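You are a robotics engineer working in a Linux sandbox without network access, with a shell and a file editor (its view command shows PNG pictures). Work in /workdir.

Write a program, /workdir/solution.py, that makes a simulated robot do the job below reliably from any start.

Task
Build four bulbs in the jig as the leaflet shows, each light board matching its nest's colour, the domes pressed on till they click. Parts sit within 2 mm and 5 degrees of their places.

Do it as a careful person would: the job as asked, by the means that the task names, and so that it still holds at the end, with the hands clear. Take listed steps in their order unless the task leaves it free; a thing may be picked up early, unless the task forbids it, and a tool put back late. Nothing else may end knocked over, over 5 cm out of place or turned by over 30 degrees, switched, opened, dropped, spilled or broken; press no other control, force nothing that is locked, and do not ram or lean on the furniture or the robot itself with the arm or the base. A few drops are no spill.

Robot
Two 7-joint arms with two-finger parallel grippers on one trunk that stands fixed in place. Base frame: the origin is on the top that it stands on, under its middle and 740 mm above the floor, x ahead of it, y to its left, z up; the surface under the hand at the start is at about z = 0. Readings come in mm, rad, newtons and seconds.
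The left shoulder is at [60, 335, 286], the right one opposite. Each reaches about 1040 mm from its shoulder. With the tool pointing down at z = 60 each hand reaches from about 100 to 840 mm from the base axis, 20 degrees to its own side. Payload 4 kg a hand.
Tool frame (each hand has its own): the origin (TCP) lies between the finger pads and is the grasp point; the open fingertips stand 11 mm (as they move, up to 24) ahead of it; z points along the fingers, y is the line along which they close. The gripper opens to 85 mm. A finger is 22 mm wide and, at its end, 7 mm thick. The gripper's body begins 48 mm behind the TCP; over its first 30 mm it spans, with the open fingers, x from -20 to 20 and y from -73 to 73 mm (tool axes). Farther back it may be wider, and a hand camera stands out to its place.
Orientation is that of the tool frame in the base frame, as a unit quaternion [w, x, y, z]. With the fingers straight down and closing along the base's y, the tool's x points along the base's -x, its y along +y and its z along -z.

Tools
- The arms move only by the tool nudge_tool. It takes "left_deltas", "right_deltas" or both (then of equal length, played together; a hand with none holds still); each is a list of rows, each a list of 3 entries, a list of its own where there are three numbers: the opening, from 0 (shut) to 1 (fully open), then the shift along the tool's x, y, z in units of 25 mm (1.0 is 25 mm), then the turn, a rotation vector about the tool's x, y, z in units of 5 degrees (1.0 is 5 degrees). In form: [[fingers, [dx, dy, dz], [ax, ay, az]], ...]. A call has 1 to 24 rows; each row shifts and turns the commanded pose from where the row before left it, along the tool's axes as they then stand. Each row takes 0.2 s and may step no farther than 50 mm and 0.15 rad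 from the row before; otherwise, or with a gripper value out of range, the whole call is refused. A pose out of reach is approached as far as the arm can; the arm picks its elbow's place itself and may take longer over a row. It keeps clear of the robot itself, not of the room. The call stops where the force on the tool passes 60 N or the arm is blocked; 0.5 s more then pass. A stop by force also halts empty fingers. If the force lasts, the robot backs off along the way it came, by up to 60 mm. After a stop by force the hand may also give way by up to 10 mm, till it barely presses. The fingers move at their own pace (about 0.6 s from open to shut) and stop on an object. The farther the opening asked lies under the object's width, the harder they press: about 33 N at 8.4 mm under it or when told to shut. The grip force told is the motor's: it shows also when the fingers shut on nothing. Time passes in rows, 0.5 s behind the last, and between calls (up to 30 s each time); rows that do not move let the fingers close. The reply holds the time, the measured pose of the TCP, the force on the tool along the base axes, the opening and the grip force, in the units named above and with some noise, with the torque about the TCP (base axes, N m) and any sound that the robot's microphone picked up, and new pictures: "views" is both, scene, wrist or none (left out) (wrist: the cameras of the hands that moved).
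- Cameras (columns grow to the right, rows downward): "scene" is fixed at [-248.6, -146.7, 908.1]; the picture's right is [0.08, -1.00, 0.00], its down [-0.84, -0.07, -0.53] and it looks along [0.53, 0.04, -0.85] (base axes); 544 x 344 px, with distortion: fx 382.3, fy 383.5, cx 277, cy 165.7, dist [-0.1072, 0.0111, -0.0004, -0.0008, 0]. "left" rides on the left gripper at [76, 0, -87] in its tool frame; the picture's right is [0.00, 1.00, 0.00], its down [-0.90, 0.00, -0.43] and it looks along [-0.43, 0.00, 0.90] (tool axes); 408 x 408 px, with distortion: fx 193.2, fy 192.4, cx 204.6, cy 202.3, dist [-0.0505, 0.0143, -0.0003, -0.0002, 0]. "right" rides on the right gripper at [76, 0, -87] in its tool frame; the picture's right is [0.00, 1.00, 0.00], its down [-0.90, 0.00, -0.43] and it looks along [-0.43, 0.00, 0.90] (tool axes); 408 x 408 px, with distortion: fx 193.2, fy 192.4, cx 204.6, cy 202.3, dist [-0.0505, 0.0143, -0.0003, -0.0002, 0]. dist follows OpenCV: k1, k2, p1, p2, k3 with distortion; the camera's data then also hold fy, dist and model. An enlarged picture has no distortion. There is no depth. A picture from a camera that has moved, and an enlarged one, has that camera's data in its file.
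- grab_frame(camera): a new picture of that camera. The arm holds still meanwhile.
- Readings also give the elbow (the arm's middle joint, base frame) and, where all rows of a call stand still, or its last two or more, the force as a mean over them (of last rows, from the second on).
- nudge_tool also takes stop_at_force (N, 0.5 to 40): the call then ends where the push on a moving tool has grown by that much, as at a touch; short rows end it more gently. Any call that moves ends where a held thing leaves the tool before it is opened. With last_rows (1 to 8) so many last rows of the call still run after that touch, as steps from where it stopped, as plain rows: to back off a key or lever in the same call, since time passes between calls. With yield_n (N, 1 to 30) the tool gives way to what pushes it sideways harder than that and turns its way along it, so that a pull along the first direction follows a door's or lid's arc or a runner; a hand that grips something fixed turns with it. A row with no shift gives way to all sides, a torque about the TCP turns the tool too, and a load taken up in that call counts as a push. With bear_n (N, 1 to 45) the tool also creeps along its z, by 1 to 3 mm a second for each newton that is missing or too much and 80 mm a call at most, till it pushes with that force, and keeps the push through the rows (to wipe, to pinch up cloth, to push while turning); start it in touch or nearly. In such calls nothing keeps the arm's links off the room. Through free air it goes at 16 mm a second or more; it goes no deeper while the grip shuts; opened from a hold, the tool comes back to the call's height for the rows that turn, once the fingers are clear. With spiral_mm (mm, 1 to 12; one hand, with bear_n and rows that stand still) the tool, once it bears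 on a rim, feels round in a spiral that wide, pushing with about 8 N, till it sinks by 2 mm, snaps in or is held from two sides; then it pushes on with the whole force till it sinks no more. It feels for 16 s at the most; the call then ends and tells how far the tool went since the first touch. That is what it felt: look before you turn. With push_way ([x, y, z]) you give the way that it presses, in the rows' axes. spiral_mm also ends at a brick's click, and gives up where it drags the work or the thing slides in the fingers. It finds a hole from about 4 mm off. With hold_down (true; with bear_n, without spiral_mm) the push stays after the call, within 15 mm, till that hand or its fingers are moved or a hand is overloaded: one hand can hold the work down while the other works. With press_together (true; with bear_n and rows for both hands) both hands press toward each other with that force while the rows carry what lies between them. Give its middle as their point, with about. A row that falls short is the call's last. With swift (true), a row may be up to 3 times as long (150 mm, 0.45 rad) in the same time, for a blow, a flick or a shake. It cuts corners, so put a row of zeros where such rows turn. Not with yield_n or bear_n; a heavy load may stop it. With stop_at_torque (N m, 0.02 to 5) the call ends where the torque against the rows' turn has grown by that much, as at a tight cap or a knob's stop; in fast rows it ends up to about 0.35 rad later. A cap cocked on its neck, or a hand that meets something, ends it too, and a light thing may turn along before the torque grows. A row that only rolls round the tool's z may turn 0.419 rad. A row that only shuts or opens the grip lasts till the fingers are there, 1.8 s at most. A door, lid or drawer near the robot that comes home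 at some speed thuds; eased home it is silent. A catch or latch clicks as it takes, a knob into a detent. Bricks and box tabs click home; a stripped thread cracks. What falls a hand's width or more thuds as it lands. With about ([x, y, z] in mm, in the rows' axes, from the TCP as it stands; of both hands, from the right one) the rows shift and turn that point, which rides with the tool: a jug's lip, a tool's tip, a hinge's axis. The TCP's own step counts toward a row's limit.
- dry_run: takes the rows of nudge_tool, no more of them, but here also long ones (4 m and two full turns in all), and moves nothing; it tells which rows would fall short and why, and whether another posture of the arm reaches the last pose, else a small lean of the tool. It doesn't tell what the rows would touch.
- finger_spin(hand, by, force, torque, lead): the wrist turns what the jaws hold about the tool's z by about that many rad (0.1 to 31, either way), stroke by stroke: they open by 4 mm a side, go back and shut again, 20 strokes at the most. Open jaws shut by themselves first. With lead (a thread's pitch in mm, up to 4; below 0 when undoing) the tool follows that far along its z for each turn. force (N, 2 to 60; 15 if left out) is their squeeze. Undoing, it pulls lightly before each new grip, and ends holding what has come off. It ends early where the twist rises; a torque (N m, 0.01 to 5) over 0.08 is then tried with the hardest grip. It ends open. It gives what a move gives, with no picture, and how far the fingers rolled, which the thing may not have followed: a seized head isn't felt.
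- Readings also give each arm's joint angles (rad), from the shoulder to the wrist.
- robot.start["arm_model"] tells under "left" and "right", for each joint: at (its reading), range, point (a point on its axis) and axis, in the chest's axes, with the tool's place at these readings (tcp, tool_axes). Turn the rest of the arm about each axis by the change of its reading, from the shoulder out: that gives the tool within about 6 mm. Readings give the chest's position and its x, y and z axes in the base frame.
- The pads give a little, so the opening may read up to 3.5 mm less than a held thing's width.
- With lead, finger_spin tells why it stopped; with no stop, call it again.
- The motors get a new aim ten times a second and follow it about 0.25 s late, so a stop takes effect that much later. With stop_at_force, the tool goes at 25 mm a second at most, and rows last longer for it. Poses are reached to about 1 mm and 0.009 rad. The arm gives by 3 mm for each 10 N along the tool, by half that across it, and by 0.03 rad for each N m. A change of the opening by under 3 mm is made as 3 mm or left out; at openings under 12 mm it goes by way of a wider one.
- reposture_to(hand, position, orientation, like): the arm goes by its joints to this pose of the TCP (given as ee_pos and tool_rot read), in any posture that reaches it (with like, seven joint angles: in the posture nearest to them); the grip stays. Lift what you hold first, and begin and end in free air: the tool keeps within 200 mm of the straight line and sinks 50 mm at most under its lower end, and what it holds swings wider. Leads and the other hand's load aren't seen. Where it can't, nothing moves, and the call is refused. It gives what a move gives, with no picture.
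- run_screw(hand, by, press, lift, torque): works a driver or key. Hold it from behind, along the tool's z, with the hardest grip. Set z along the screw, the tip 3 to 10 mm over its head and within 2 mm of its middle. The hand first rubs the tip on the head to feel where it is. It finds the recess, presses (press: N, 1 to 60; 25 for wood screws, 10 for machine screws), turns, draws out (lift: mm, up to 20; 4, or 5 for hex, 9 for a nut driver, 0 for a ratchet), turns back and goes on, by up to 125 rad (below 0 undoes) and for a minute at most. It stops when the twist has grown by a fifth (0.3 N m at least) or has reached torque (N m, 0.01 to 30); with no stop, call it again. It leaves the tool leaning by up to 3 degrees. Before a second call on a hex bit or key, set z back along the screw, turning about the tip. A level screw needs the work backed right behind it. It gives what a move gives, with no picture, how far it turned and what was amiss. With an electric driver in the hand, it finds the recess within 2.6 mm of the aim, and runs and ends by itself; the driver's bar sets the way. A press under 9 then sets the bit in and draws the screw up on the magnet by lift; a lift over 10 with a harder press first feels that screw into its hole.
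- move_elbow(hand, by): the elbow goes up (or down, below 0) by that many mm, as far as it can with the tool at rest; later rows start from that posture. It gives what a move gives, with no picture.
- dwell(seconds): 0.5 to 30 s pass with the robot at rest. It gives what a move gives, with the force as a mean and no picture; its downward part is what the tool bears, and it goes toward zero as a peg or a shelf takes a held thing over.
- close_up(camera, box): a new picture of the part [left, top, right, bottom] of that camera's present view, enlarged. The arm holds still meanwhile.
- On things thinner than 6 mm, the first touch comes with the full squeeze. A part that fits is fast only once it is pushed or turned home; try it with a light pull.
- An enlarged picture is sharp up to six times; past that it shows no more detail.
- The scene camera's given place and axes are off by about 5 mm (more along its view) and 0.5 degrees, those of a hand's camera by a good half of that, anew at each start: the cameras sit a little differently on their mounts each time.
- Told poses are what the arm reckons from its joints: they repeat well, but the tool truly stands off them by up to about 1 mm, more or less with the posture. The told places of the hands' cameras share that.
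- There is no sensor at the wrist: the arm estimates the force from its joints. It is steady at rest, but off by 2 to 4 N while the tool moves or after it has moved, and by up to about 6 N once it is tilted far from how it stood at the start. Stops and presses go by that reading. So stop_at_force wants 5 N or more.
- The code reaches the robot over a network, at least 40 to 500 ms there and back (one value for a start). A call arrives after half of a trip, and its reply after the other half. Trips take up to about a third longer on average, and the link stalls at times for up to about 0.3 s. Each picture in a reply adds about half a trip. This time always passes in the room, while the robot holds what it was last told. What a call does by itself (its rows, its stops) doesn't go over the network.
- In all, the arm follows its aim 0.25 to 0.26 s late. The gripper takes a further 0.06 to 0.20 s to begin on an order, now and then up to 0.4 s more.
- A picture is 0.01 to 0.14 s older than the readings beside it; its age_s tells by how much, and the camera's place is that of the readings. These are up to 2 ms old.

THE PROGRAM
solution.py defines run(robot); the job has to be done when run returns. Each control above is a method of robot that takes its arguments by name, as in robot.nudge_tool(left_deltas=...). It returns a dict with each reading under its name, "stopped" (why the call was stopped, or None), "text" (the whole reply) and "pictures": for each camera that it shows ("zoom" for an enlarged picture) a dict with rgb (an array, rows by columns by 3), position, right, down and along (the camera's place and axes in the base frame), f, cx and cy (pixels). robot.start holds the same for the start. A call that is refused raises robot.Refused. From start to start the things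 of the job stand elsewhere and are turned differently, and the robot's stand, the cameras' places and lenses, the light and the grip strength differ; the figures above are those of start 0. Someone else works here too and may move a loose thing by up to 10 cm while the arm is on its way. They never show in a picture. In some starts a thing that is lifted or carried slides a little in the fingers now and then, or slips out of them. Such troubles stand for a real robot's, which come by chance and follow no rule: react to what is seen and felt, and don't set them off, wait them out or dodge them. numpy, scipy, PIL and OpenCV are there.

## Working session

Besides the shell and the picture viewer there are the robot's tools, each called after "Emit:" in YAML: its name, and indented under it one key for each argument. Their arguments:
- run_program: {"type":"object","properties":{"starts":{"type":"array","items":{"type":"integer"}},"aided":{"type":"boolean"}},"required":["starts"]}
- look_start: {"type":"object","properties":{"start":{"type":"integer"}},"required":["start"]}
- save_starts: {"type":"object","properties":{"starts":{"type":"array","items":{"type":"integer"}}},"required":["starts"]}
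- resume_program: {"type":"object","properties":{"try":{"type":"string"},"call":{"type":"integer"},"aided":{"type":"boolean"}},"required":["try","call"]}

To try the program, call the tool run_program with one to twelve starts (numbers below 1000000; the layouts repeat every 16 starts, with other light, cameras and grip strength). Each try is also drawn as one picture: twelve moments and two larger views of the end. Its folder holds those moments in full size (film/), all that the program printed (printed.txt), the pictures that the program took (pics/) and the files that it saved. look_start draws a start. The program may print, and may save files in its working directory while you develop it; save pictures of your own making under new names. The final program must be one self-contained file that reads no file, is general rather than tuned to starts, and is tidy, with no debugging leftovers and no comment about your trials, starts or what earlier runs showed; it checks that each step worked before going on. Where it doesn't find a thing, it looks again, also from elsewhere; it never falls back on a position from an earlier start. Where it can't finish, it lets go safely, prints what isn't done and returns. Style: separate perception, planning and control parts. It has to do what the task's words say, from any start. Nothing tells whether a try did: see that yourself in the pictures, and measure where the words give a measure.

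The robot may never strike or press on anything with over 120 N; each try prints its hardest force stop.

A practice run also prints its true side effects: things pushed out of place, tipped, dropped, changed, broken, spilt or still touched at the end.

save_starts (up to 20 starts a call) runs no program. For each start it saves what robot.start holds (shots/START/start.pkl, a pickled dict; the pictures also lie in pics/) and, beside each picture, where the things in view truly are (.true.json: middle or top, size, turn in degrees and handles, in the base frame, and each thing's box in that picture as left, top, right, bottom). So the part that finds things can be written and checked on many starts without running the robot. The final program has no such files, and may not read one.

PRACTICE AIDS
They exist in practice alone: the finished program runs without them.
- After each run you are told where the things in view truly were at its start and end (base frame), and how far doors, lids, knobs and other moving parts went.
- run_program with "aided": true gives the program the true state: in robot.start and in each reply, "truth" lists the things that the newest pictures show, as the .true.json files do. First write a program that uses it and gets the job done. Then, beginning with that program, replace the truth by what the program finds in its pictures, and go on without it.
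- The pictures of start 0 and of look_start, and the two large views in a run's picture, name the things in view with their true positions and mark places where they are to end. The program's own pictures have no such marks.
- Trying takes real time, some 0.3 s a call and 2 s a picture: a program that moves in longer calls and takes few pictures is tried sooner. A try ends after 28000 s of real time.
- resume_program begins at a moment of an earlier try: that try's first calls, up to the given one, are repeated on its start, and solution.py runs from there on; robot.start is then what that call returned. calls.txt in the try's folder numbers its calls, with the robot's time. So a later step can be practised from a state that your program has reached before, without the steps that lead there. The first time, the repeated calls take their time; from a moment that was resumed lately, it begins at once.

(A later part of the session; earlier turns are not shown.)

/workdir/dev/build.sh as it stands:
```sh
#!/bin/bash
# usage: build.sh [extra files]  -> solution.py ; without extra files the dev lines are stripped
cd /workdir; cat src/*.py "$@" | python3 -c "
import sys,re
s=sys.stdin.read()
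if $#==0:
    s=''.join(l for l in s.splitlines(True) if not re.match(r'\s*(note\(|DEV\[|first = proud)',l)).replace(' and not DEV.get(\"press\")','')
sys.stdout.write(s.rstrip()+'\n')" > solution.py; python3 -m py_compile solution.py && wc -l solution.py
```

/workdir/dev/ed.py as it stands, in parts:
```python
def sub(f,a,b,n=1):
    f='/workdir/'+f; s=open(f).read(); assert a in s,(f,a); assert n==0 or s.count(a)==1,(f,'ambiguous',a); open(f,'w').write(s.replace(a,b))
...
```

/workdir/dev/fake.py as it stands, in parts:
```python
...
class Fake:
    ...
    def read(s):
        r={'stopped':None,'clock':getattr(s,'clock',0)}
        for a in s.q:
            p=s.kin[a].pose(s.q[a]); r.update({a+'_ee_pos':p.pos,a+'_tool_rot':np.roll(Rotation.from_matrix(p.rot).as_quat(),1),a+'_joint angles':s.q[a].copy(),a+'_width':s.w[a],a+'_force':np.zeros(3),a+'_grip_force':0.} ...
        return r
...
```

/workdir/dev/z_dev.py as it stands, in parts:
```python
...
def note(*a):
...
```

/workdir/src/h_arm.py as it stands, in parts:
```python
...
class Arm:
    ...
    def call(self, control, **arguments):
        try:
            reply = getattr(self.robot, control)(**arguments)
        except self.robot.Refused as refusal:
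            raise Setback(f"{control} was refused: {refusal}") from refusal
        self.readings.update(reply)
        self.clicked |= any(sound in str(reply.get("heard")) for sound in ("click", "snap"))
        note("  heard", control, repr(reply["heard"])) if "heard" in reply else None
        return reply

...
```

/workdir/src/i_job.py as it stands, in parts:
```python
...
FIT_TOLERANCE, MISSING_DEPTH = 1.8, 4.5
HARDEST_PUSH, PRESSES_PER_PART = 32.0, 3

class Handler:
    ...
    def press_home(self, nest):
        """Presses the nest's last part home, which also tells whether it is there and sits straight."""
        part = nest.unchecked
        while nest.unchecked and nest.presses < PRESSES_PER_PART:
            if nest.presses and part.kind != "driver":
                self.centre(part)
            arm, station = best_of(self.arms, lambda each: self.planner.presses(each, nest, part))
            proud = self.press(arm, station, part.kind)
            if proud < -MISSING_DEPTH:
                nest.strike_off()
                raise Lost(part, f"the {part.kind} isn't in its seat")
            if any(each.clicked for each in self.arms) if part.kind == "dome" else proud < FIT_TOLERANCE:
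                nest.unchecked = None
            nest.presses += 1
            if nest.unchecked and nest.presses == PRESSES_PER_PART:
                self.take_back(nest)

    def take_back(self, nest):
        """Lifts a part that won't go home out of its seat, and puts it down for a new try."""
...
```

Emit:
run_program:
  starts: [150,151,152,153,154,155,156,157]
  aided: true

```text
start 150: the program ran to its end; ended at 2414 s after 992 calls; force stops 0; side effects: none; picture: runs/038_start150/film.png
truly, at the start (base frame, mm): bulb housing middle [228.0, -158.0, 31.0], turned 143.0 degrees; lamp driver middle [152.0, -15.0, 20.0], turned 37.0 degrees; heat sink middle [482.0, -139.0, 7.0], turned -79.0 degrees; orange light board middle [758.0, -327.0, 7.0], turned 148.0 degrees; bulb housing middle [322.0, 20.0, 18.0], turned 150.0 degrees; lamp driver middle [248.0, -49.0, 20.0], turned -102.0 degrees; heat sink middle [290.0, -228.0, 7.0], turned 50.0 degrees; orange light board middle [535.0, -187.0, 7.0], turned 46.0 degrees; bulb housing middle [80.0, 151.0, 31.0], turned 144.0 degrees; lamp driver middle [391.0, 206.0, 20.0], turned 71.0 degrees; heat sink middle [276.0, -416.0, 7.0], turned -26.0 degrees; blue light board middle [702.0, -248.0, 7.0], turned -138.0 degrees; bulb housing middle [385.0, -222.0, 31.0], turned 19.0 degrees; lamp driver middle [439.0, -267.0, 20.0], turned 34.0 degrees; heat sink middle [448.0, -365.0, 7.0], turned -115.0 degrees; blue light board middle [619.0, -476.0, 7.0], turned -172.0 degrees
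truly, at the end (base frame, mm): bulb housing middle [494.0, -228.0, 41.0], turned 109.0 degrees; lamp driver middle [381.0, -339.0, 34.0], turned -100.0 degrees; heat sink middle [324.0, -57.0, 73.0], turned -79.0 degrees; bulb housing middle [380.0, -339.0, 31.0], turned 75.0 degrees; lamp driver middle [324.0, -58.0, 44.0], turned -119.0 degrees; heat sink middle [437.0, -170.0, 73.0], turned 50.0 degrees; orange light board middle [381.0, -339.0, 74.0], turned 1.0 degrees; bulb housing middle [324.0, -58.0, 41.0], turned 99.0 degrees; lamp driver middle [437.0, -170.0, 44.0], turned 23.0 degrees; bulb housing middle [437.0, -171.0, 41.0], turned 34.0 degrees; lamp driver middle [493.0, -228.0, 44.0], turned 26.0 degrees; heat sink middle [493.0, -229.0, 73.0], turned -114.0 degrees; blue light board middle [493.0, -229.0, 84.0], turned -157.0 degrees; bulb dome middle [494.0, -228.0, 88.0], turned 86.0 degrees; bulb dome middle [324.0, -58.0, 88.0], turned -92.0 degrees; bulb dome middle [437.0, -171.0, 88.0], turned -160.0 degrees
faked dome
2414 end [5, 4, 5, 5] 8 setbacks [real 2135 cpu 257 MB 379]
Not done: bulb 2 isn't seen to stand upright; bulb 2 lacks its dome.

start 151: the program ran to its end; ended at 952 s after 472 calls; force stops 0; side effects: none; picture: runs/038_start151/film.png
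truly, at the start (base frame, mm): bulb housing middle [359.0, 204.0, 31.0], turned 101.0 degrees; heat sink middle [136.0, -19.0, 7.0], turned -21.0 degrees; orange light board middle [735.0, -210.0, 7.0], turned -39.0 degrees; bulb housing middle [274.0, 12.0, 31.0], turned 104.0 degrees; lamp driver middle [167.0, -179.0, 20.0], turned -54.0 degrees; heat sink middle [613.0, -310.0, 7.0], turned -86.0 degrees; orange light board middle [531.0, -409.0, 7.0], turned -119.0 degrees; bulb housing middle [357.0, -26.0, 31.0], turned 72.0 degrees; lamp driver middle [209.0, -193.0, 20.0], turned 124.0 degrees; heat sink middle [247.0, -308.0, 7.0], turned 78.0 degrees; blue light board middle [719.0, -422.0, 7.0], turned -169.0 degrees; bulb housing middle [260.0, -127.0, 31.0], turned 17.0 degrees; lamp driver middle [89.0, 179.0, 20.0], turned -169.0 degrees; heat sink middle [560.0, -201.0, 7.0], turned -106.0 degrees; blue light board middle [615.0, -395.0, 7.0], turned 49.0 degrees; bulb dome middle [356.0, -274.0, 22.0], turned -176.0 degrees
truly, at the end (base frame, mm): bulb housing middle [493.0, -228.0, 41.0], turned 12.0 degrees; bulb housing middle [324.0, -58.0, 41.0], turned 91.0 degrees; heat sink middle [493.0, -228.0, 73.0], turned -56.0 degrees; bulb housing middle [380.0, -114.0, 41.0], turned 57.0 degrees; lamp driver middle [380.0, -114.0, 44.0], turned 131.0 degrees; blue light board middle [493.0, -228.0, 84.0], turned -153.0 degrees; bulb housing middle [437.0, -171.0, 41.0], turned 2.0 degrees; heat sink middle [380.0, -114.0, 73.0], turned -100.0 degrees; bulb dome middle [380.0, -114.0, 88.0], turned -168.0 degrees; bulb dome middle [493.0, -228.0, 88.0], turned -54.0 degrees; bulb dome middle [324.0, -58.0, 88.0], turned -20.0 degrees; bulb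 dome middle [437.0, -171.0, 88.0], turned -123.0 degrees
faked board
952 end [5, 5, 5, 5] 3 setbacks [real 1013 cpu 98 MB 327]
Four bulbs are built.

start 152: the program ran to its end; ended at 1012 s after 466 calls; force stops 0; side effects: none; picture: runs/038_start152/film.png
truly, at the start (base frame, mm): bulb housing middle [269.0, -175.0, 31.0], turned 136.0 degrees; lamp driver middle [58.0, 87.0, 20.0], turned -105.0 degrees; heat sink middle [328.0, 26.0, 7.0], turned -125.0 degrees; orange light board middle [493.0, -157.0, 7.0], turned -136.0 degrees; bulb housing middle [142.0, 190.0, 31.0], turned 130.0 degrees; lamp driver middle [281.0, -6.0, 20.0], turned -47.0 degrees; heat sink middle [134.0, -80.0, 7.0], turned 176.0 degrees; orange light board middle [221.0, -334.0, 7.0], turned -62.0 degrees; bulb housing middle [347.0, 220.0, 31.0], turned 2.0 degrees; lamp driver middle [485.0, -86.0, 20.0], turned -101.0 degrees; heat sink middle [497.0, -363.0, 7.0], turned 125.0 degrees; blue light board middle [663.0, -254.0, 7.0], turned 103.0 degrees; bulb housing middle [272.0, 88.0, 37.0], turned 66.0 degrees; lamp driver middle [152.0, -293.0, 20.0], turned 159.0 degrees; heat sink middle [499.0, -474.0, 7.0], turned -17.0 degrees; blue light board middle [665.0, -520.0, 7.0], turned -85.0 degrees
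truly, at the end (base frame, mm): bulb housing middle [437.0, -171.0, 41.0], turned 105.0 degrees; heat sink middle [324.0, -58.0, 73.0], turned -125.0 degrees; orange light board middle [324.0, -58.0, 84.0], turned -91.0 degrees; bulb housing middle [380.0, -114.0, 41.0], turned 126.0 degrees; lamp driver middle [324.0, -59.0, 44.0], turned -53.0 degrees; bulb housing middle [494.0, -228.0, 41.0], turned -72.0 degrees; lamp driver middle [437.0, -171.0, 44.0], turned -114.0 degrees; blue light board middle [437.0, -170.0, 84.0], turned 155.0 degrees; bulb housing middle [324.0, -58.0, 41.0], turned 51.0 degrees; bulb dome middle [437.0, -171.0, 88.0], turned 167.0 degrees; bulb dome middle [494.0, -228.0, 88.0], turned -66.0 degrees; bulb dome middle [380.0, -114.0, 88.0], turned 169.0 degrees; bulb dome middle [324.0, -58.0, 88.0], turned -70.0 degrees
faked board
1012 end [5, 5, 5, 5] 3 setbacks [real 1077 cpu 103 MB 326]
Four bulbs are built.

start 153: the program ran to its end; ended at 895 s after 473 calls; force stops 0; side effects: none; picture: runs/038_start153/film.png
truly, at the start (base frame, mm): bulb housing middle [81.0, 146.0, 31.0], turned 123.0 degrees; lamp driver middle [130.0, -215.0, 20.0], turned -17.0 degrees; heat sink middle [255.0, -403.0, 7.0], turned -112.0 degrees; orange light board middle [590.0, -289.0, 7.0], turned 44.0 degrees; bulb housing middle [220.0, -118.0, 31.0], turned -129.0 degrees; lamp driver middle [27.0, -134.0, 20.0], turned 176.0 degrees; heat sink middle [514.0, -164.0, 7.0], turned -48.0 degrees; orange light board middle [478.0, -580.0, 7.0], turned -149.0 degrees; bulb housing middle [345.0, 229.0, 31.0], turned 15.0 degrees; lamp driver middle [371.0, -197.0, 20.0], turned 143.0 degrees; heat sink middle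 [504.0, -497.0, 7.0], turned 169.0 degrees; blue light board middle [580.0, -422.0, 7.0], turned -91.0 degrees; bulb housing middle [393.0, -46.0, 18.0], turned -137.0 degrees; lamp driver middle [78.0, -56.0, 20.0], turned 21.0 degrees; heat sink middle [269.0, -283.0, 7.0], turned -132.0 degrees; blue light board middle [759.0, -324.0, 7.0], turned 177.0 degrees
truly, at the end (base frame, mm): bulb housing middle [380.0, -115.0, 41.0], turned 123.0 degrees; lamp driver middle [494.0, -229.0, 44.0], turned -108.0 degrees; orange light board middle [324.0, -59.0, 84.0], turned 63.0 degrees; bulb housing middle [324.0, -58.0, 41.0], turned -144.0 degrees; heat sink middle [381.0, -114.0, 73.0], turned -34.0 degrees; bulb housing middle [437.0, -171.0, 41.0], turned -30.0 degrees; lamp driver middle [437.0, -171.0, 44.0], turned 151.0 degrees; blue light board middle [493.0, -228.0, 84.0], turned -46.0 degrees; bulb housing middle [493.0, -228.0, 41.0], turned 105.0 degrees; heat sink middle [437.0, -171.0, 73.0], turned -101.0 degrees; blue light board middle [437.0, -171.0, 84.0], turned 123.0 degrees; bulb dome middle [324.0, -58.0, 88.0], turned -63.0 degrees; bulb dome middle [380.0, -115.0, 88.0], turned -51.0 degrees; bulb dome middle [493.0, -228.0, 88.0], turned 144.0 degrees; bulb dome middle [437.0, -171.0, 88.0], turned -96.0 degrees
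faked sink
895 end [5, 5, 5, 5] 3 setbacks [real 1004 cpu 111 MB 327]
Four bulbs are built.

start 154: the program ran to its end; ended at 1009 s after 479 calls; force stops 0; side effects: none; picture: runs/038_start154/film.png
truly, at the start (base frame, mm): bulb housing middle [190.0, 27.0, 37.0], turned -66.0 degrees; lamp driver middle [395.0, 253.0, 20.0], turned 12.0 degrees; heat sink middle [312.0, -364.0, 7.0], turned 76.0 degrees; orange light board middle [438.0, -335.0, 7.0], turned 64.0 degrees; bulb housing middle [213.0, -88.0, 31.0], turned -44.0 degrees; lamp driver middle [60.0, -61.0, 20.0], turned 78.0 degrees; heat sink middle [401.0, -273.0, 7.0], turned 139.0 degrees; orange light board middle [602.0, -271.0, 7.0], turned 38.0 degrees; bulb housing middle [132.0, 194.0, 31.0], turned -55.0 degrees; lamp driver middle [277.0, -7.0, 20.0], turned -102.0 degrees; heat sink middle [136.0, -150.0, 7.0], turned 95.0 degrees; blue light board middle [781.0, -455.0, 7.0], turned -55.0 degrees; bulb housing middle [371.0, -42.0, 31.0], turned 169.0 degrees; lamp driver middle [160.0, -247.0, 20.0], turned -77.0 degrees; heat sink middle [349.0, -223.0, 7.0], turned -107.0 degrees; blue light board middle [711.0, -257.0, 7.0], turned -88.0 degrees
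truly, at the end (base frame, mm): bulb housing middle [324.0, -58.0, 41.0], turned -67.0 degrees; lamp driver middle [494.0, -229.0, 44.0], turned -63.0 degrees; heat sink middle [493.0, -228.0, 73.0], turned 137.0 degrees; orange light board middle [381.0, -114.0, 84.0], turned 124.0 degrees; bulb housing middle [437.0, -171.0, 41.0], turned -60.0 degrees; heat sink middle [437.0, -172.0, 73.0], turned 139.0 degrees; orange light board middle [324.0, -58.0, 84.0], turned 99.0 degrees; bulb housing middle [493.0, -228.0, 41.0], turned -55.0 degrees; lamp driver middle [381.0, -115.0, 44.0], turned -119.0 degrees; heat sink middle [325.0, -58.0, 73.0], turned 139.0 degrees; bulb housing middle [380.0, -115.0, 41.0], turned 168.0 degrees; lamp driver middle [437.0, -171.0, 44.0], turned -148.0 degrees; heat sink middle [381.0, -115.0, 73.0], turned -107.0 degrees; bulb dome middle [437.0, -171.0, 88.0], turned -93.0 degrees; bulb dome middle [493.0, -228.0, 88.0], turned -31.0 degrees; bulb dome middle [380.0, -115.0, 88.0], turned -60.0 degrees
faked housing
1009 end [5, 5, 5, 5] 4 setbacks [real 1075 cpu 114 MB 326]
Four bulbs are built.

start 155: the program ran to its end; ended at 2658 s after 1132 calls; force stops 0; side effects: none; picture: runs/038_start155/film.png
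truly, at the start (base frame, mm): bulb housing middle [-20.0, 145.0, 18.0], turned -66.0 degrees; heat sink middle [275.0, -241.0, 7.0], turned -117.0 degrees; orange light board middle [515.0, -220.0, 7.0], turned -159.0 degrees; bulb housing middle [175.0, -343.0, 31.0], turned 65.0 degrees; lamp driver middle [124.0, -74.0, 20.0], turned -42.0 degrees; heat sink middle [350.0, -335.0, 7.0], turned 37.0 degrees; orange light board middle [657.0, -475.0, 7.0], turned -105.0 degrees; bulb housing middle [251.0, 25.0, 31.0], turned -148.0 degrees; lamp driver middle [347.0, -72.0, 20.0], turned 41.0 degrees; heat sink middle [321.0, -515.0, 7.0], turned 32.0 degrees; blue light board middle [398.0, -601.0, 7.0], turned -139.0 degrees; bulb housing middle [285.0, 199.0, 31.0], turned 143.0 degrees; lamp driver middle [205.0, -193.0, 20.0], turned -124.0 degrees; heat sink middle [569.0, -425.0, 7.0], turned -48.0 degrees; blue light board middle [435.0, -394.0, 7.0], turned 64.0 degrees; bulb dome middle [745.0, -174.0, 22.0], turned 173.0 degrees
truly, at the end (base frame, mm): bulb housing middle [298.0, -377.0, 18.0], turned 19.0 degrees; heat sink middle [366.0, -171.0, 73.0], turned -122.0 degrees; orange light board middle [309.0, -119.0, 41.0], turned 56.0 degrees; bulb housing middle [423.0, -228.0, 41.0], turned 79.0 degrees; bulb housing middle [253.0, -58.0, 41.0], turned -163.0 degrees; lamp driver middle [423.0, -228.0, 44.0], turned -6.0 degrees; bulb housing middle [366.0, -171.0, 41.0], turned 140.0 degrees; lamp driver middle [366.0, -171.0, 44.0], turned -110.0 degrees; heat sink middle [308.0, -123.0, 55.0], turned -124.0 degrees; bulb dome middle [253.0, -58.0, 88.0], turned -98.0 degrees; bulb dome middle [311.0, -110.0, 53.0], turned -27.0 degrees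; bulb dome middle [423.0, -228.0, 88.0], turned 56.0 degrees; bulb dome middle [366.0, -171.0, 88.0], turned 84.0 degrees
faked dome
2658 end [5, 4, 5, 5] 13 setbacks [real 2381 cpu 304 MB 387]
Not done: bulb 2 isn't seen to stand upright; bulb 2 lacks its dome.

start 156: the program ran to its end; ended at 883 s after 464 calls; force stops 0; side effects: none; picture: runs/038_start156/film.png
truly, at the start (base frame, mm): bulb housing middle [180.0, 52.0, 37.0], turned -47.0 degrees; lamp driver middle [271.0, 297.0, 20.0], turned -7.0 degrees; heat sink middle [399.0, -268.0, 7.0], turned -42.0 degrees; orange light board middle [385.0, -436.0, 7.0], turned 99.0 degrees; bulb housing middle [169.0, -115.0, 31.0], turned -143.0 degrees; lamp driver middle [111.0, 189.0, 20.0], turned 3.0 degrees; heat sink middle [523.0, -174.0, 7.0], turned 48.0 degrees; orange light board middle [653.0, -553.0, 7.0], turned -86.0 degrees; bulb housing middle [63.0, 121.0, 31.0], turned 117.0 degrees; lamp driver middle [97.0, -69.0, 20.0], turned -95.0 degrees; heat sink middle [233.0, -216.0, 7.0], turned -147.0 degrees; blue light board middle [750.0, -195.0, 7.0], turned 26.0 degrees; bulb housing middle [465.0, -91.0, 31.0], turned -149.0 degrees; lamp driver middle [409.0, -60.0, 20.0], turned 96.0 degrees; heat sink middle [311.0, -149.0, 7.0], turned -151.0 degrees; blue light board middle [669.0, -241.0, 7.0], turned -54.0 degrees
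truly, at the end (base frame, mm): bulb housing middle [324.0, -58.0, 41.0], turned -61.0 degrees; heat sink middle [437.0, -171.0, 73.0], turned -26.0 degrees; bulb housing middle [494.0, -228.0, 41.0], turned -157.0 degrees; heat sink middle [493.0, -228.0, 73.0], turned 81.0 degrees; bulb housing middle [380.0, -115.0, 41.0], turned 43.0 degrees; bulb housing middle [437.0, -171.0, 41.0], turned -149.0 degrees; lamp driver middle [437.0, -171.0, 44.0], turned 87.0 degrees; heat sink middle [324.0, -58.0, 73.0], turned -136.0 degrees; blue light board middle [437.0, -171.0, 84.0], turned -84.0 degrees; bulb dome middle [380.0, -115.0, 88.0], turned -2.0 degrees; bulb dome middle [494.0, -228.0, 88.0], turned -59.0 degrees; bulb dome middle [437.0, -171.0, 88.0], turned 121.0 degrees; bulb dome middle [324.0, -58.0, 88.0], turned -63.0 degrees
faked sink
883 end [5, 5, 5, 5] 3 setbacks [real 974 cpu 98 MB 326]
Four bulbs are built.

start 157: the program ran to its end; ended at 2563 s after 957 calls; force stops 0; side effects: none; picture: runs/038_start157/film.png
truly, at the start (base frame, mm): bulb housing middle [215.0, -305.0, 31.0], turned 127.0 degrees; lamp driver middle [105.0, 109.0, 20.0], turned 23.0 degrees; heat sink middle [386.0, -45.0, 7.0], turned 66.0 degrees; orange light board middle [750.0, -295.0, 7.0], turned 55.0 degrees; bulb housing middle [264.0, 6.0, 37.0], turned -12.0 degrees; lamp driver middle [392.0, 175.0, 20.0], turned -96.0 degrees; heat sink middle [534.0, -183.0, 7.0], turned -61.0 degrees; orange light board middle [670.0, -292.0, 7.0], turned -49.0 degrees; bulb housing middle [269.0, 104.0, 37.0], turned 134.0 degrees; lamp driver middle [303.0, -184.0, 20.0], turned -141.0 degrees; heat sink middle [569.0, -323.0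, 7.0], turned -7.0 degrees; blue light board middle [369.0, -219.0, 7.0], turned 66.0 degrees; bulb housing middle [147.0, -169.0, 31.0], turned -51.0 degrees; lamp driver middle [218.0, -133.0, 20.0], turned -109.0 degrees; heat sink middle [327.0, -306.0, 7.0], turned -51.0 degrees; blue light board middle [687.0, -373.0, 7.0], turned 92.0 degrees
truly, at the end (base frame, mm): bulb housing middle [494.0, -228.0, 41.0], turned 157.0 degrees; heat sink middle [381.0, -340.0, 63.0], turned 59.0 degrees; orange light board middle [381.0, -340.0, 74.0], turned 3.0 degrees; bulb housing middle [381.0, -340.0, 31.0], turned -64.0 degrees; heat sink middle [438.0, -171.0, 73.0], turned -60.0 degrees; orange light board middle [323.0, -59.0, 84.0], turned -49.0 degrees; bulb housing middle [437.0, -171.0, 41.0], turned 119.0 degrees; lamp driver middle [493.0, -228.0, 44.0], turned -145.0 degrees; heat sink middle [494.0, -227.0, 73.0], turned 6.0 degrees; blue light board middle [437.0, -171.0, 84.0], turned 66.0 degrees; bulb housing middle [324.0, -59.0, 41.0], turned -36.0 degrees; heat sink middle [324.0, -59.0, 73.0], turned -36.0 degrees; blue light board middle [494.0, -228.0, 84.0], turned 77.0 degrees; bulb dome middle [437.0, -171.0, 88.0], turned -150.0 degrees; bulb dome middle [379.0, -111.0, 32.0], turned 125.0 degrees; bulb dome middle [381.0, -340.0, 80.0], turned 95.0 degrees
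faked dome
2563 end [4, 4, 5, 5] 6 setbacks [real 2170 cpu 259 MB 383]
Not done: bulb 1 lacks its dome; bulb 2 isn't seen to stand upright; bulb 2 lacks its dome.
```

```bash
cd /workdir && for s in 150 155 157; do grep -B4 -A14 -m1 "FAKE" runs/038_start$s/log.txt | grep -v " pic " | cut -c1-120; echo; done; grep -h "heard" runs/038_*/log.txt | cut -d' ' -f2- | sort | uniq -c; grep -h "upright" runs/038_start15[12346]/log.txt | cut -d' ' -f2- | cut -c3-; grep -H SETBACK runs/038_start15[12346]/log.txt | grep -v FAKE
```

```text
726   held FREE [-0.   0.6 -0. ] tilt [0. 0. 0.] sup 0.81 level 0.81
726   seat [ 0.1 -0.2  0. ] sup 0.55 n 54
730   down end [0.1 0.2 2.7] F [-0.1  0.1 -0.1]
732 SETBACK FAKE dome
739   press dome first 1.7 last 1.7 clicked False push 0
764 SETBACK FAKE dome
770   press dome first 1.7 last 1.7 clicked False push 0
795 SETBACK FAKE dome
801   press dome first 1.3 last 1.3 clicked False push 0
811   grasped width 51.7 force 25 lag [ 0.1  0.1 -0.3]
813   aside [ 380. -340.   26.] lean 0 rest 0 cost 0.3
823 dome [ 380.2 -340.2   22.2] tilt 0 right 1 cost 0.2 lean 0 slant 0
826 SETBACK the dome isn't where it was
830 look round [ 380.2 -340.2   22.2] []
836 look round [ 440. -330.    0.] []

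814   held FREE [-0.1  0.4  0. ] tilt [0. 0. 0.] sup 0.60 level 0.60
814   seat [ 0.2 -0.7  0. ] sup 0.56 n 114
818   down end [ 1.1 -0.1  2.6] F [ 1.5 -0.7 -0.6]
820 SETBACK FAKE dome
826   press dome first 1.9 last 1.9 clicked False push 0
850 SETBACK FAKE dome
856   press dome first 2.0 last 2.0 clicked False push 0
880 SETBACK FAKE dome
886   press dome first 1.8 last 1.8 clicked False push 0
895   grasped width 52.4 force 24 lag [ 0.2 -0.1  0.3]
897   aside [ 360.2 -360.    26.5] lean 0 rest 0 cost 0.4
908 dome [ 360.6 -360.1   22.3] tilt 0 right 1 cost 0.2 lean 0 slant 0
911 SETBACK the dome isn't where it was
914 look round [ 360.6 -360.1   22.3] ['dome [ 439.8 -380.6   22.3] 0 0.48']
914 dome [ 439.8 -380.6   22.3] tilt 0 right 1 cost 0.2 lean 0 slant 0

886   held FREE [-1.2  0.9  0.7] tilt [0. 0. 0.] sup 0.80 level 0.67
886   seat [-0.4  0.3  0. ] sup 0.63 n 64
891   down end [-0.3  1.3  2. ] F [-1.2  1.5  4.8]
894 SETBACK FAKE dome
902   press dome first 0.9 last 0.9 clicked False push 0
930 SETBACK FAKE dome
938   press dome first 0.8 last 0.8 clicked False push 0
966 SETBACK FAKE dome
973   press dome first 0.9 last 0.9 clicked False push 0
984   grasped width 51.7 force 25 lag [ 0.4  0.2 -0. ]
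986   aside [ 380.2 -339.7   26.2] lean 0 rest 0 cost 0.3
998 dome [ 380.2 -339.7   22.2] tilt 0 right 1 cost 0.2 lean 0 slant 0
1001 SETBACK the dome isn't where it was
1006 look round [ 380.2 -339.7   22.2] []
1016 look round [ 440. -330.    0.] []

     28   heard nudge_tool 'snap'
upright dome [0.1 0.4 0. ] sup 0.63
upright dome [0.4 1.  0. ] sup 0.61
upright dome [-0.3  0.3  0. ] sup 0.44
upright dome [-0.7  0.9  0. ] sup 0.60
upright dome [-0.4  0.2  0. ] sup 0.60
upright dome [-0.3  1.2  0. ] sup 0.66
upright dome [0.  0.8 0. ] sup 0.63
upright dome [0.  1.3 0. ] sup 0.64
upright dome [0.2 0.6 0. ] sup 0.64
upright dome [0.4 0.7 0. ] sup 0.67
upright dome [-0.1  0.6  0. ] sup 0.53
upright dome [0.1 0.6 0. ] sup 0.63
upright dome [0.6 0.6 0. ] sup 0.70
upright dome [ 0.8 -0.6  0. ] sup 0.56
upright dome [-0.1  1.1  0. ] sup 0.55
upright dome [1.2 1.3 0. ] sup 0.60
upright dome [0.2 0.9 0. ] sup 0.57
upright dome [0.5 0.7 0. ] sup 0.53
upright dome [-0.2  1.1  0. ] sup 0.52
upright dome [0.  0.8 0. ] sup 0.67
runs/038_start154/log.txt:570 SETBACK the sink isn't where it was
```

```bash
cd /workdir && sed -n 1,135p src/g_plan.py | grep -v '^$' | sed -n '4,200p' | cut -c1-125; grep -n "def carries" -A32 src/g_plan.py | cut -d- -f2-; grep -n "def picks" -A16 src/g_plan.py | cut -d- -f2-
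```

```text
@dataclass(frozen=True)
class Hold:
    """Where a part is pinched."""
    width: float        # across the part there
    pinch: float        # height of the pinch on the part
    inset: float = 9.0  # how far in from the fingertips the pinch should lie
    aside: float = 0.0  # how far off the pads' middle it may lie
    room: float = 0.0   # how far under the pinch the fingers may reach on an upright part
@dataclass(frozen=True)
class Seat:
    """Where a part goes; heights count from the nest's floor."""
    base: float         # the part's base once it is in place
    rim: float          # the rim that it has to pass
    clear: float        # the fingers have to stay above this
    fall: float         # how far it may slide into place by itself
    slack: float        # how high it may catch on the way in, and yet be let go
    top: float          # where the fingertips meet it once it is in place
    spread: float = 0   # their opening for that
HOLDS = {
    "housing": Hold(width=52, pinch=55, room=20),
    "driver": Hold(width=20, pinch=27.5, inset=4, aside=6, room=20),
    "sink": Hold(width=40, pinch=11.5, inset=4.5, aside=6, room=7),
    "board": Hold(width=14, pinch=10.5, inset=5.5, aside=6, room=6.5),
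    "dome": Hold(width=55, pinch=15.5, aside=3, room=12),
}
UPSIDE_DOWN_HOLDS = {
    "housing": Hold(width=24, pinch=12),
    "driver": Hold(width=20, pinch=8),
    "sink": Hold(width=39, pinch=3, inset=7, aside=6),
    "board": Hold(width=34, pinch=0.8, inset=7, aside=6),
    "dome": Hold(width=55, pinch=14.5),
}
END_TO_END_HOLDS = {
    "housing": Hold(width=67, pinch=33.7),
    "driver": Hold(width=40, pinch=20),
    "sink": Hold(width=14, pinch=7),
}
SEATS = {
    "housing": Seat(base=0, rim=22, clear=24, fall=3, slack=6, top=62, spread=36),
    "driver": Seat(base=14, rim=62, clear=63.5, fall=34, slack=10, top=54),
    "sink": Seat(base=56, rim=62, clear=63, fall=3, slack=3.4, top=67),
    "board": Seat(base=67.3, rim=70, clear=71.3, fall=1, slack=2, top=80.2),
    "dome": Seat(base=58, rim=62, clear=56, fall=2, slack=3.2, top=100.5),
}
YAWS = np.arange(24) * np.pi / 12
STEEPEST_LEAN, RELEASE_GAP = np.radians(76), 10.0
@dataclass(eq=False)
class Load(Part):
    """A part in the tool frame, how it is held, and the way that was up when it was taken."""
    hold: Hold = None
    up: np.ndarray = None
    def carried_by(self, tool):
        return Part(self.kind, tool @ self.pose, self.colour)
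def hold_for(part, tool):
    _, between_pads, along_fingers = part.pose.axis @ tool.rot
    holds = END_TO_END_HOLDS if abs(between_pads) > 0.7 else UPSIDE_DOWN_HOLDS if along_fingers > 0.5 else HOLDS
    return holds[part.kind]
def as_load(part, tool):
    return Load(part.kind, tool.inverse() @ part.pose, part.colour, hold=hold_for(part, tool), up=tool.rot[2])
def pinch_at(point, rot, hold, room, aside):
    """The tool pose with these axes that pinches a point and reaches at most room under it, or None."""
    dx, dy, dz = -rot[2]
    if abs(dy) > 0.3 or dz < np.cos(STEEPEST_LEAN):
        return None
    corner = FINGER_HALF_WIDTH * abs(dx) - aside * dx + (hold.width / 2 + 14) * abs(dy)
    inset = min(hold.inset, (room - corner) / dz)
    return Pose(point - rot @ [aside, 0, fingertip_reach(hold.width) - inset], rot) if inset > 3 else None
def grips(part, floor):
    """The ways to pinch a part, each as the tool poses that do it: across it, and a lying one from end to end."""
    hold = (UPSIDE_DOWN_HOLDS if part.upside_down else HOLDS)[part.kind]
    point = part.pose.apply(hold.pinch * UP)
    room = hold.room if part.upright else point[2] - floor - 2
    least, most = (0, 48) if part.upright else (144, 180) if part.upside_down else (0, 96)
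    ways = []
    for pitch in sorted((pitch for pitch in range(-168, 181, 12) if least <= abs(pitch) <= most), key=abs):
        rots = [part.pose.rot @ tool_axes(yaw, np.radians(pitch)) for yaw in YAWS]
        ways.append([pinch_at(point, rot, hold, room, np.clip(-18 * rot[2, 0], -hold.aside, hold.aside))
                     for rot in rots])
    if part.lying and part.kind in END_TO_END_HOLDS:
        hold = END_TO_END_HOLDS[part.kind]
        point = np.append(part.pose.apply(hold.pinch * UP)[:2], floor + 12)
        ways += [[pinch_at(point, tool_axes(bearing(part.pose.axis) + side * np.pi / 2, pitch), hold, 9.5, aside)
                  for side in (-1, 1) for aside in (0, -6.5, 6.5)] for pitch in (0, 0.25, -0.25, 0.5, -0.5)]
    return [tools for way in ways if (tools := list(filter(None, way)))]
def span(kind):
    """An opening that takes in a part whichever way it lies."""
    return min(FULL_OPENING, np.hypot(SHAPES[kind].height, 2 * SHAPES[kind].radius) + 12)
def snatches(part, level):
    """Tool poses at which the fingers shut on the bulk of a part, with their tips just over a level."""
    point = np.append(part.bulk[:2], level + 3.5)
    return [Pose(point + FINGER_HALF_WIDTH * abs(pitch) * UP - rot @ [aside, 0, fingertip_reach(0)], rot)
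            for yaw, pitch, aside in itertools.product(YAWS, (0, -0.3, 0.3), (0, -6, 6))
            for rot in [tool_axes(yaw, pitch)]]
def takeovers(load):
    """The poses, in the holder's frame, at which another hand has the usual grip on a load, crosswise to the first."""
    hold = HOLDS[load.kind]
    point = (hold.pinch + fingertip_reach(hold.width) - hold.inset) * UP
    return [load.pose @ Pose(point, tool_axes(bearing(load.pose.rot[1]) + half)) for half in (0, np.pi)]
def drop_needed(load, tool, clear):
    """How far a tool pose has to be raised, so that the fingers stay above clear and the hand off the table."""
    fingers = tool.apply(finger_spheres(load.hold.width)[:, :3])[:, 2].min()
    hand = (tool.apply(HAND_SPHERES[:, :3])[:, 2] - HAND_SPHERES[:, 3]).min()
    return max(0.0, clear - fingers, 14 - hand)
def set_downs(load, spot, up):
    """The tool poses that set a load on a spot with this way (tool frame) up."""
    pitch = np.arctan2(-up[0], -up[2])
333:    def carries(self, part, nests):
        """The cheapest carry of a part to each of these nests (None is the table) that it can be taken to."""
        best, places = {}, {}
        for (way, tools), gap, arm in itertools.product(
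                enumerate(grips(part, self.bench.floor_at(part.middle))), (14, 8), self.arms):
            extra = 0.15 * (14 - gap) + 0.4 * (arm is not self.arms[0])
            least = extra + (2 * lean_cost(angle_between(tools[0].axis, -UP)) if part.upright else 0)
            open_to_better = [nest for nest in nests if nest not in best or best[nest].cost > least + 0.3]
            opening = hold_for(part, tools[0]).width + gap
            picks = self.picks(arm, part, tools, opening)[:20] if open_to_better else []
            for nest in open_to_better if picks else []:
                if (key := (way, arm, nest)) not in places:
                    load = as_load(part, picks[0].tool)
                    places[key] = self.seatings(arm, load, nest, [part]) if nest else self.asides(arm, load, [part])
                for pick, place in itertools.product(picks, places[key][:20]):
                    cost = extra + pick.cost + place.cost
                    cost += travel_cost(arm.joints, pick.joints) + travel_cost(pick.joints, place.joints)
                    if nest not in best or cost < best[nest].cost:
                        best[nest] = Carry(arm, part, nest, opening, pick, cost)
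        return sorted(best.values(), key=lambda carry: carry.cost)

    def best_aside(self, arm, nests):
        """Where to put the load down on the table, so that it can best be taken on to one of the nests."""
        options = []
        for station in self.asides(arm, arm.load):
            if len(options) < 6 and all(differ(station.tool, other.tool, 20, 0.7) for other in options):
                part = settled(arm.load.carried_by(station.tool))
                onward = self.carries(part, nests[:1] + [None] * bool(part.lying))
                station.cost += min([carry.cost for carry in onward] + [12])
                options.append(station)
        return nearest(arm, options)

    def presses(self, arm, nest, part):
247:    def picks(self, arm, part, tools, opening):
        """Stations for these grips: from straight above or, where room is short, from behind the hand."""
        lift = max(PLUMB_RISE, self.hover_height(part.middle) - part_spheres(part)[:, 2].min())
        room = self.room(arm, opening, spare=[part] + self.bench.stack_under(part))
        found = self.stations(arm, room, tools, lift)
        if not found or found[0].cost > 3:
            back = np.array([-tool.axis * [1, 1, 0] for tool in tools])
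            found += self.stations(arm, room, tools, lift, lift * back)
        return sorted(found, key=lambda station: station.cost)

    def rough_picks(self, arm, part):
        """Stations for snatching a part, with nothing else between the fingers; best low, and square to the part."""
        rooms, found = [self.room(arm, opening, spare=[part]) for opening in np.linspace(10, span(part.kind), 4)], []
        for level in {self.bench.floor_at(part.middle), NEST_FLOOR}:
            tools = [tool for tool in snatches(part, level)
                     if all(room.for_hand(tool.pos[None], tool.rot[None]) > LEAST_ROOM for room in rooms)]
            for station in self.picks(arm, part, tools, span(part.kind)) if tools else []:
```

```bash
cd /workdir && python3 - <<'E'
exec(open('dev/ed.py').read())
sub('src/i_job.py','HARDEST_PUSH, PRESSES_PER_PART = 32.0, 3','HARDEST_PUSH, MOST_PRESSES, PRESSES_TILL_TAKEN_BACK = 32.0, 6, 3')
sub('src/i_job.py','nest.presses < PRESSES_PER_PART:','nest.presses < MOST_PRESSES:')
sub('src/i_job.py','''            if nest.unchecked and nest.presses == PRESSES_PER_PART:
                self.take_back(nest)
''','''            # A dome stays, since one that is part way on would lift its bulb out of the nest.
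            if nest.unchecked and nest.presses == PRESSES_TILL_TAKEN_BACK and part.kind != "dome":
                self.take_back(nest)
''')
sub('src/h_arm.py','''        note("  heard", control, repr(reply["heard"])) if "heard" in reply else None
''','')
E
dev/build.sh dev/z_dev.py; rm -rf /tmp/src_039; cp -r src /tmp/src_039
```

```text
2461 solution.py
```

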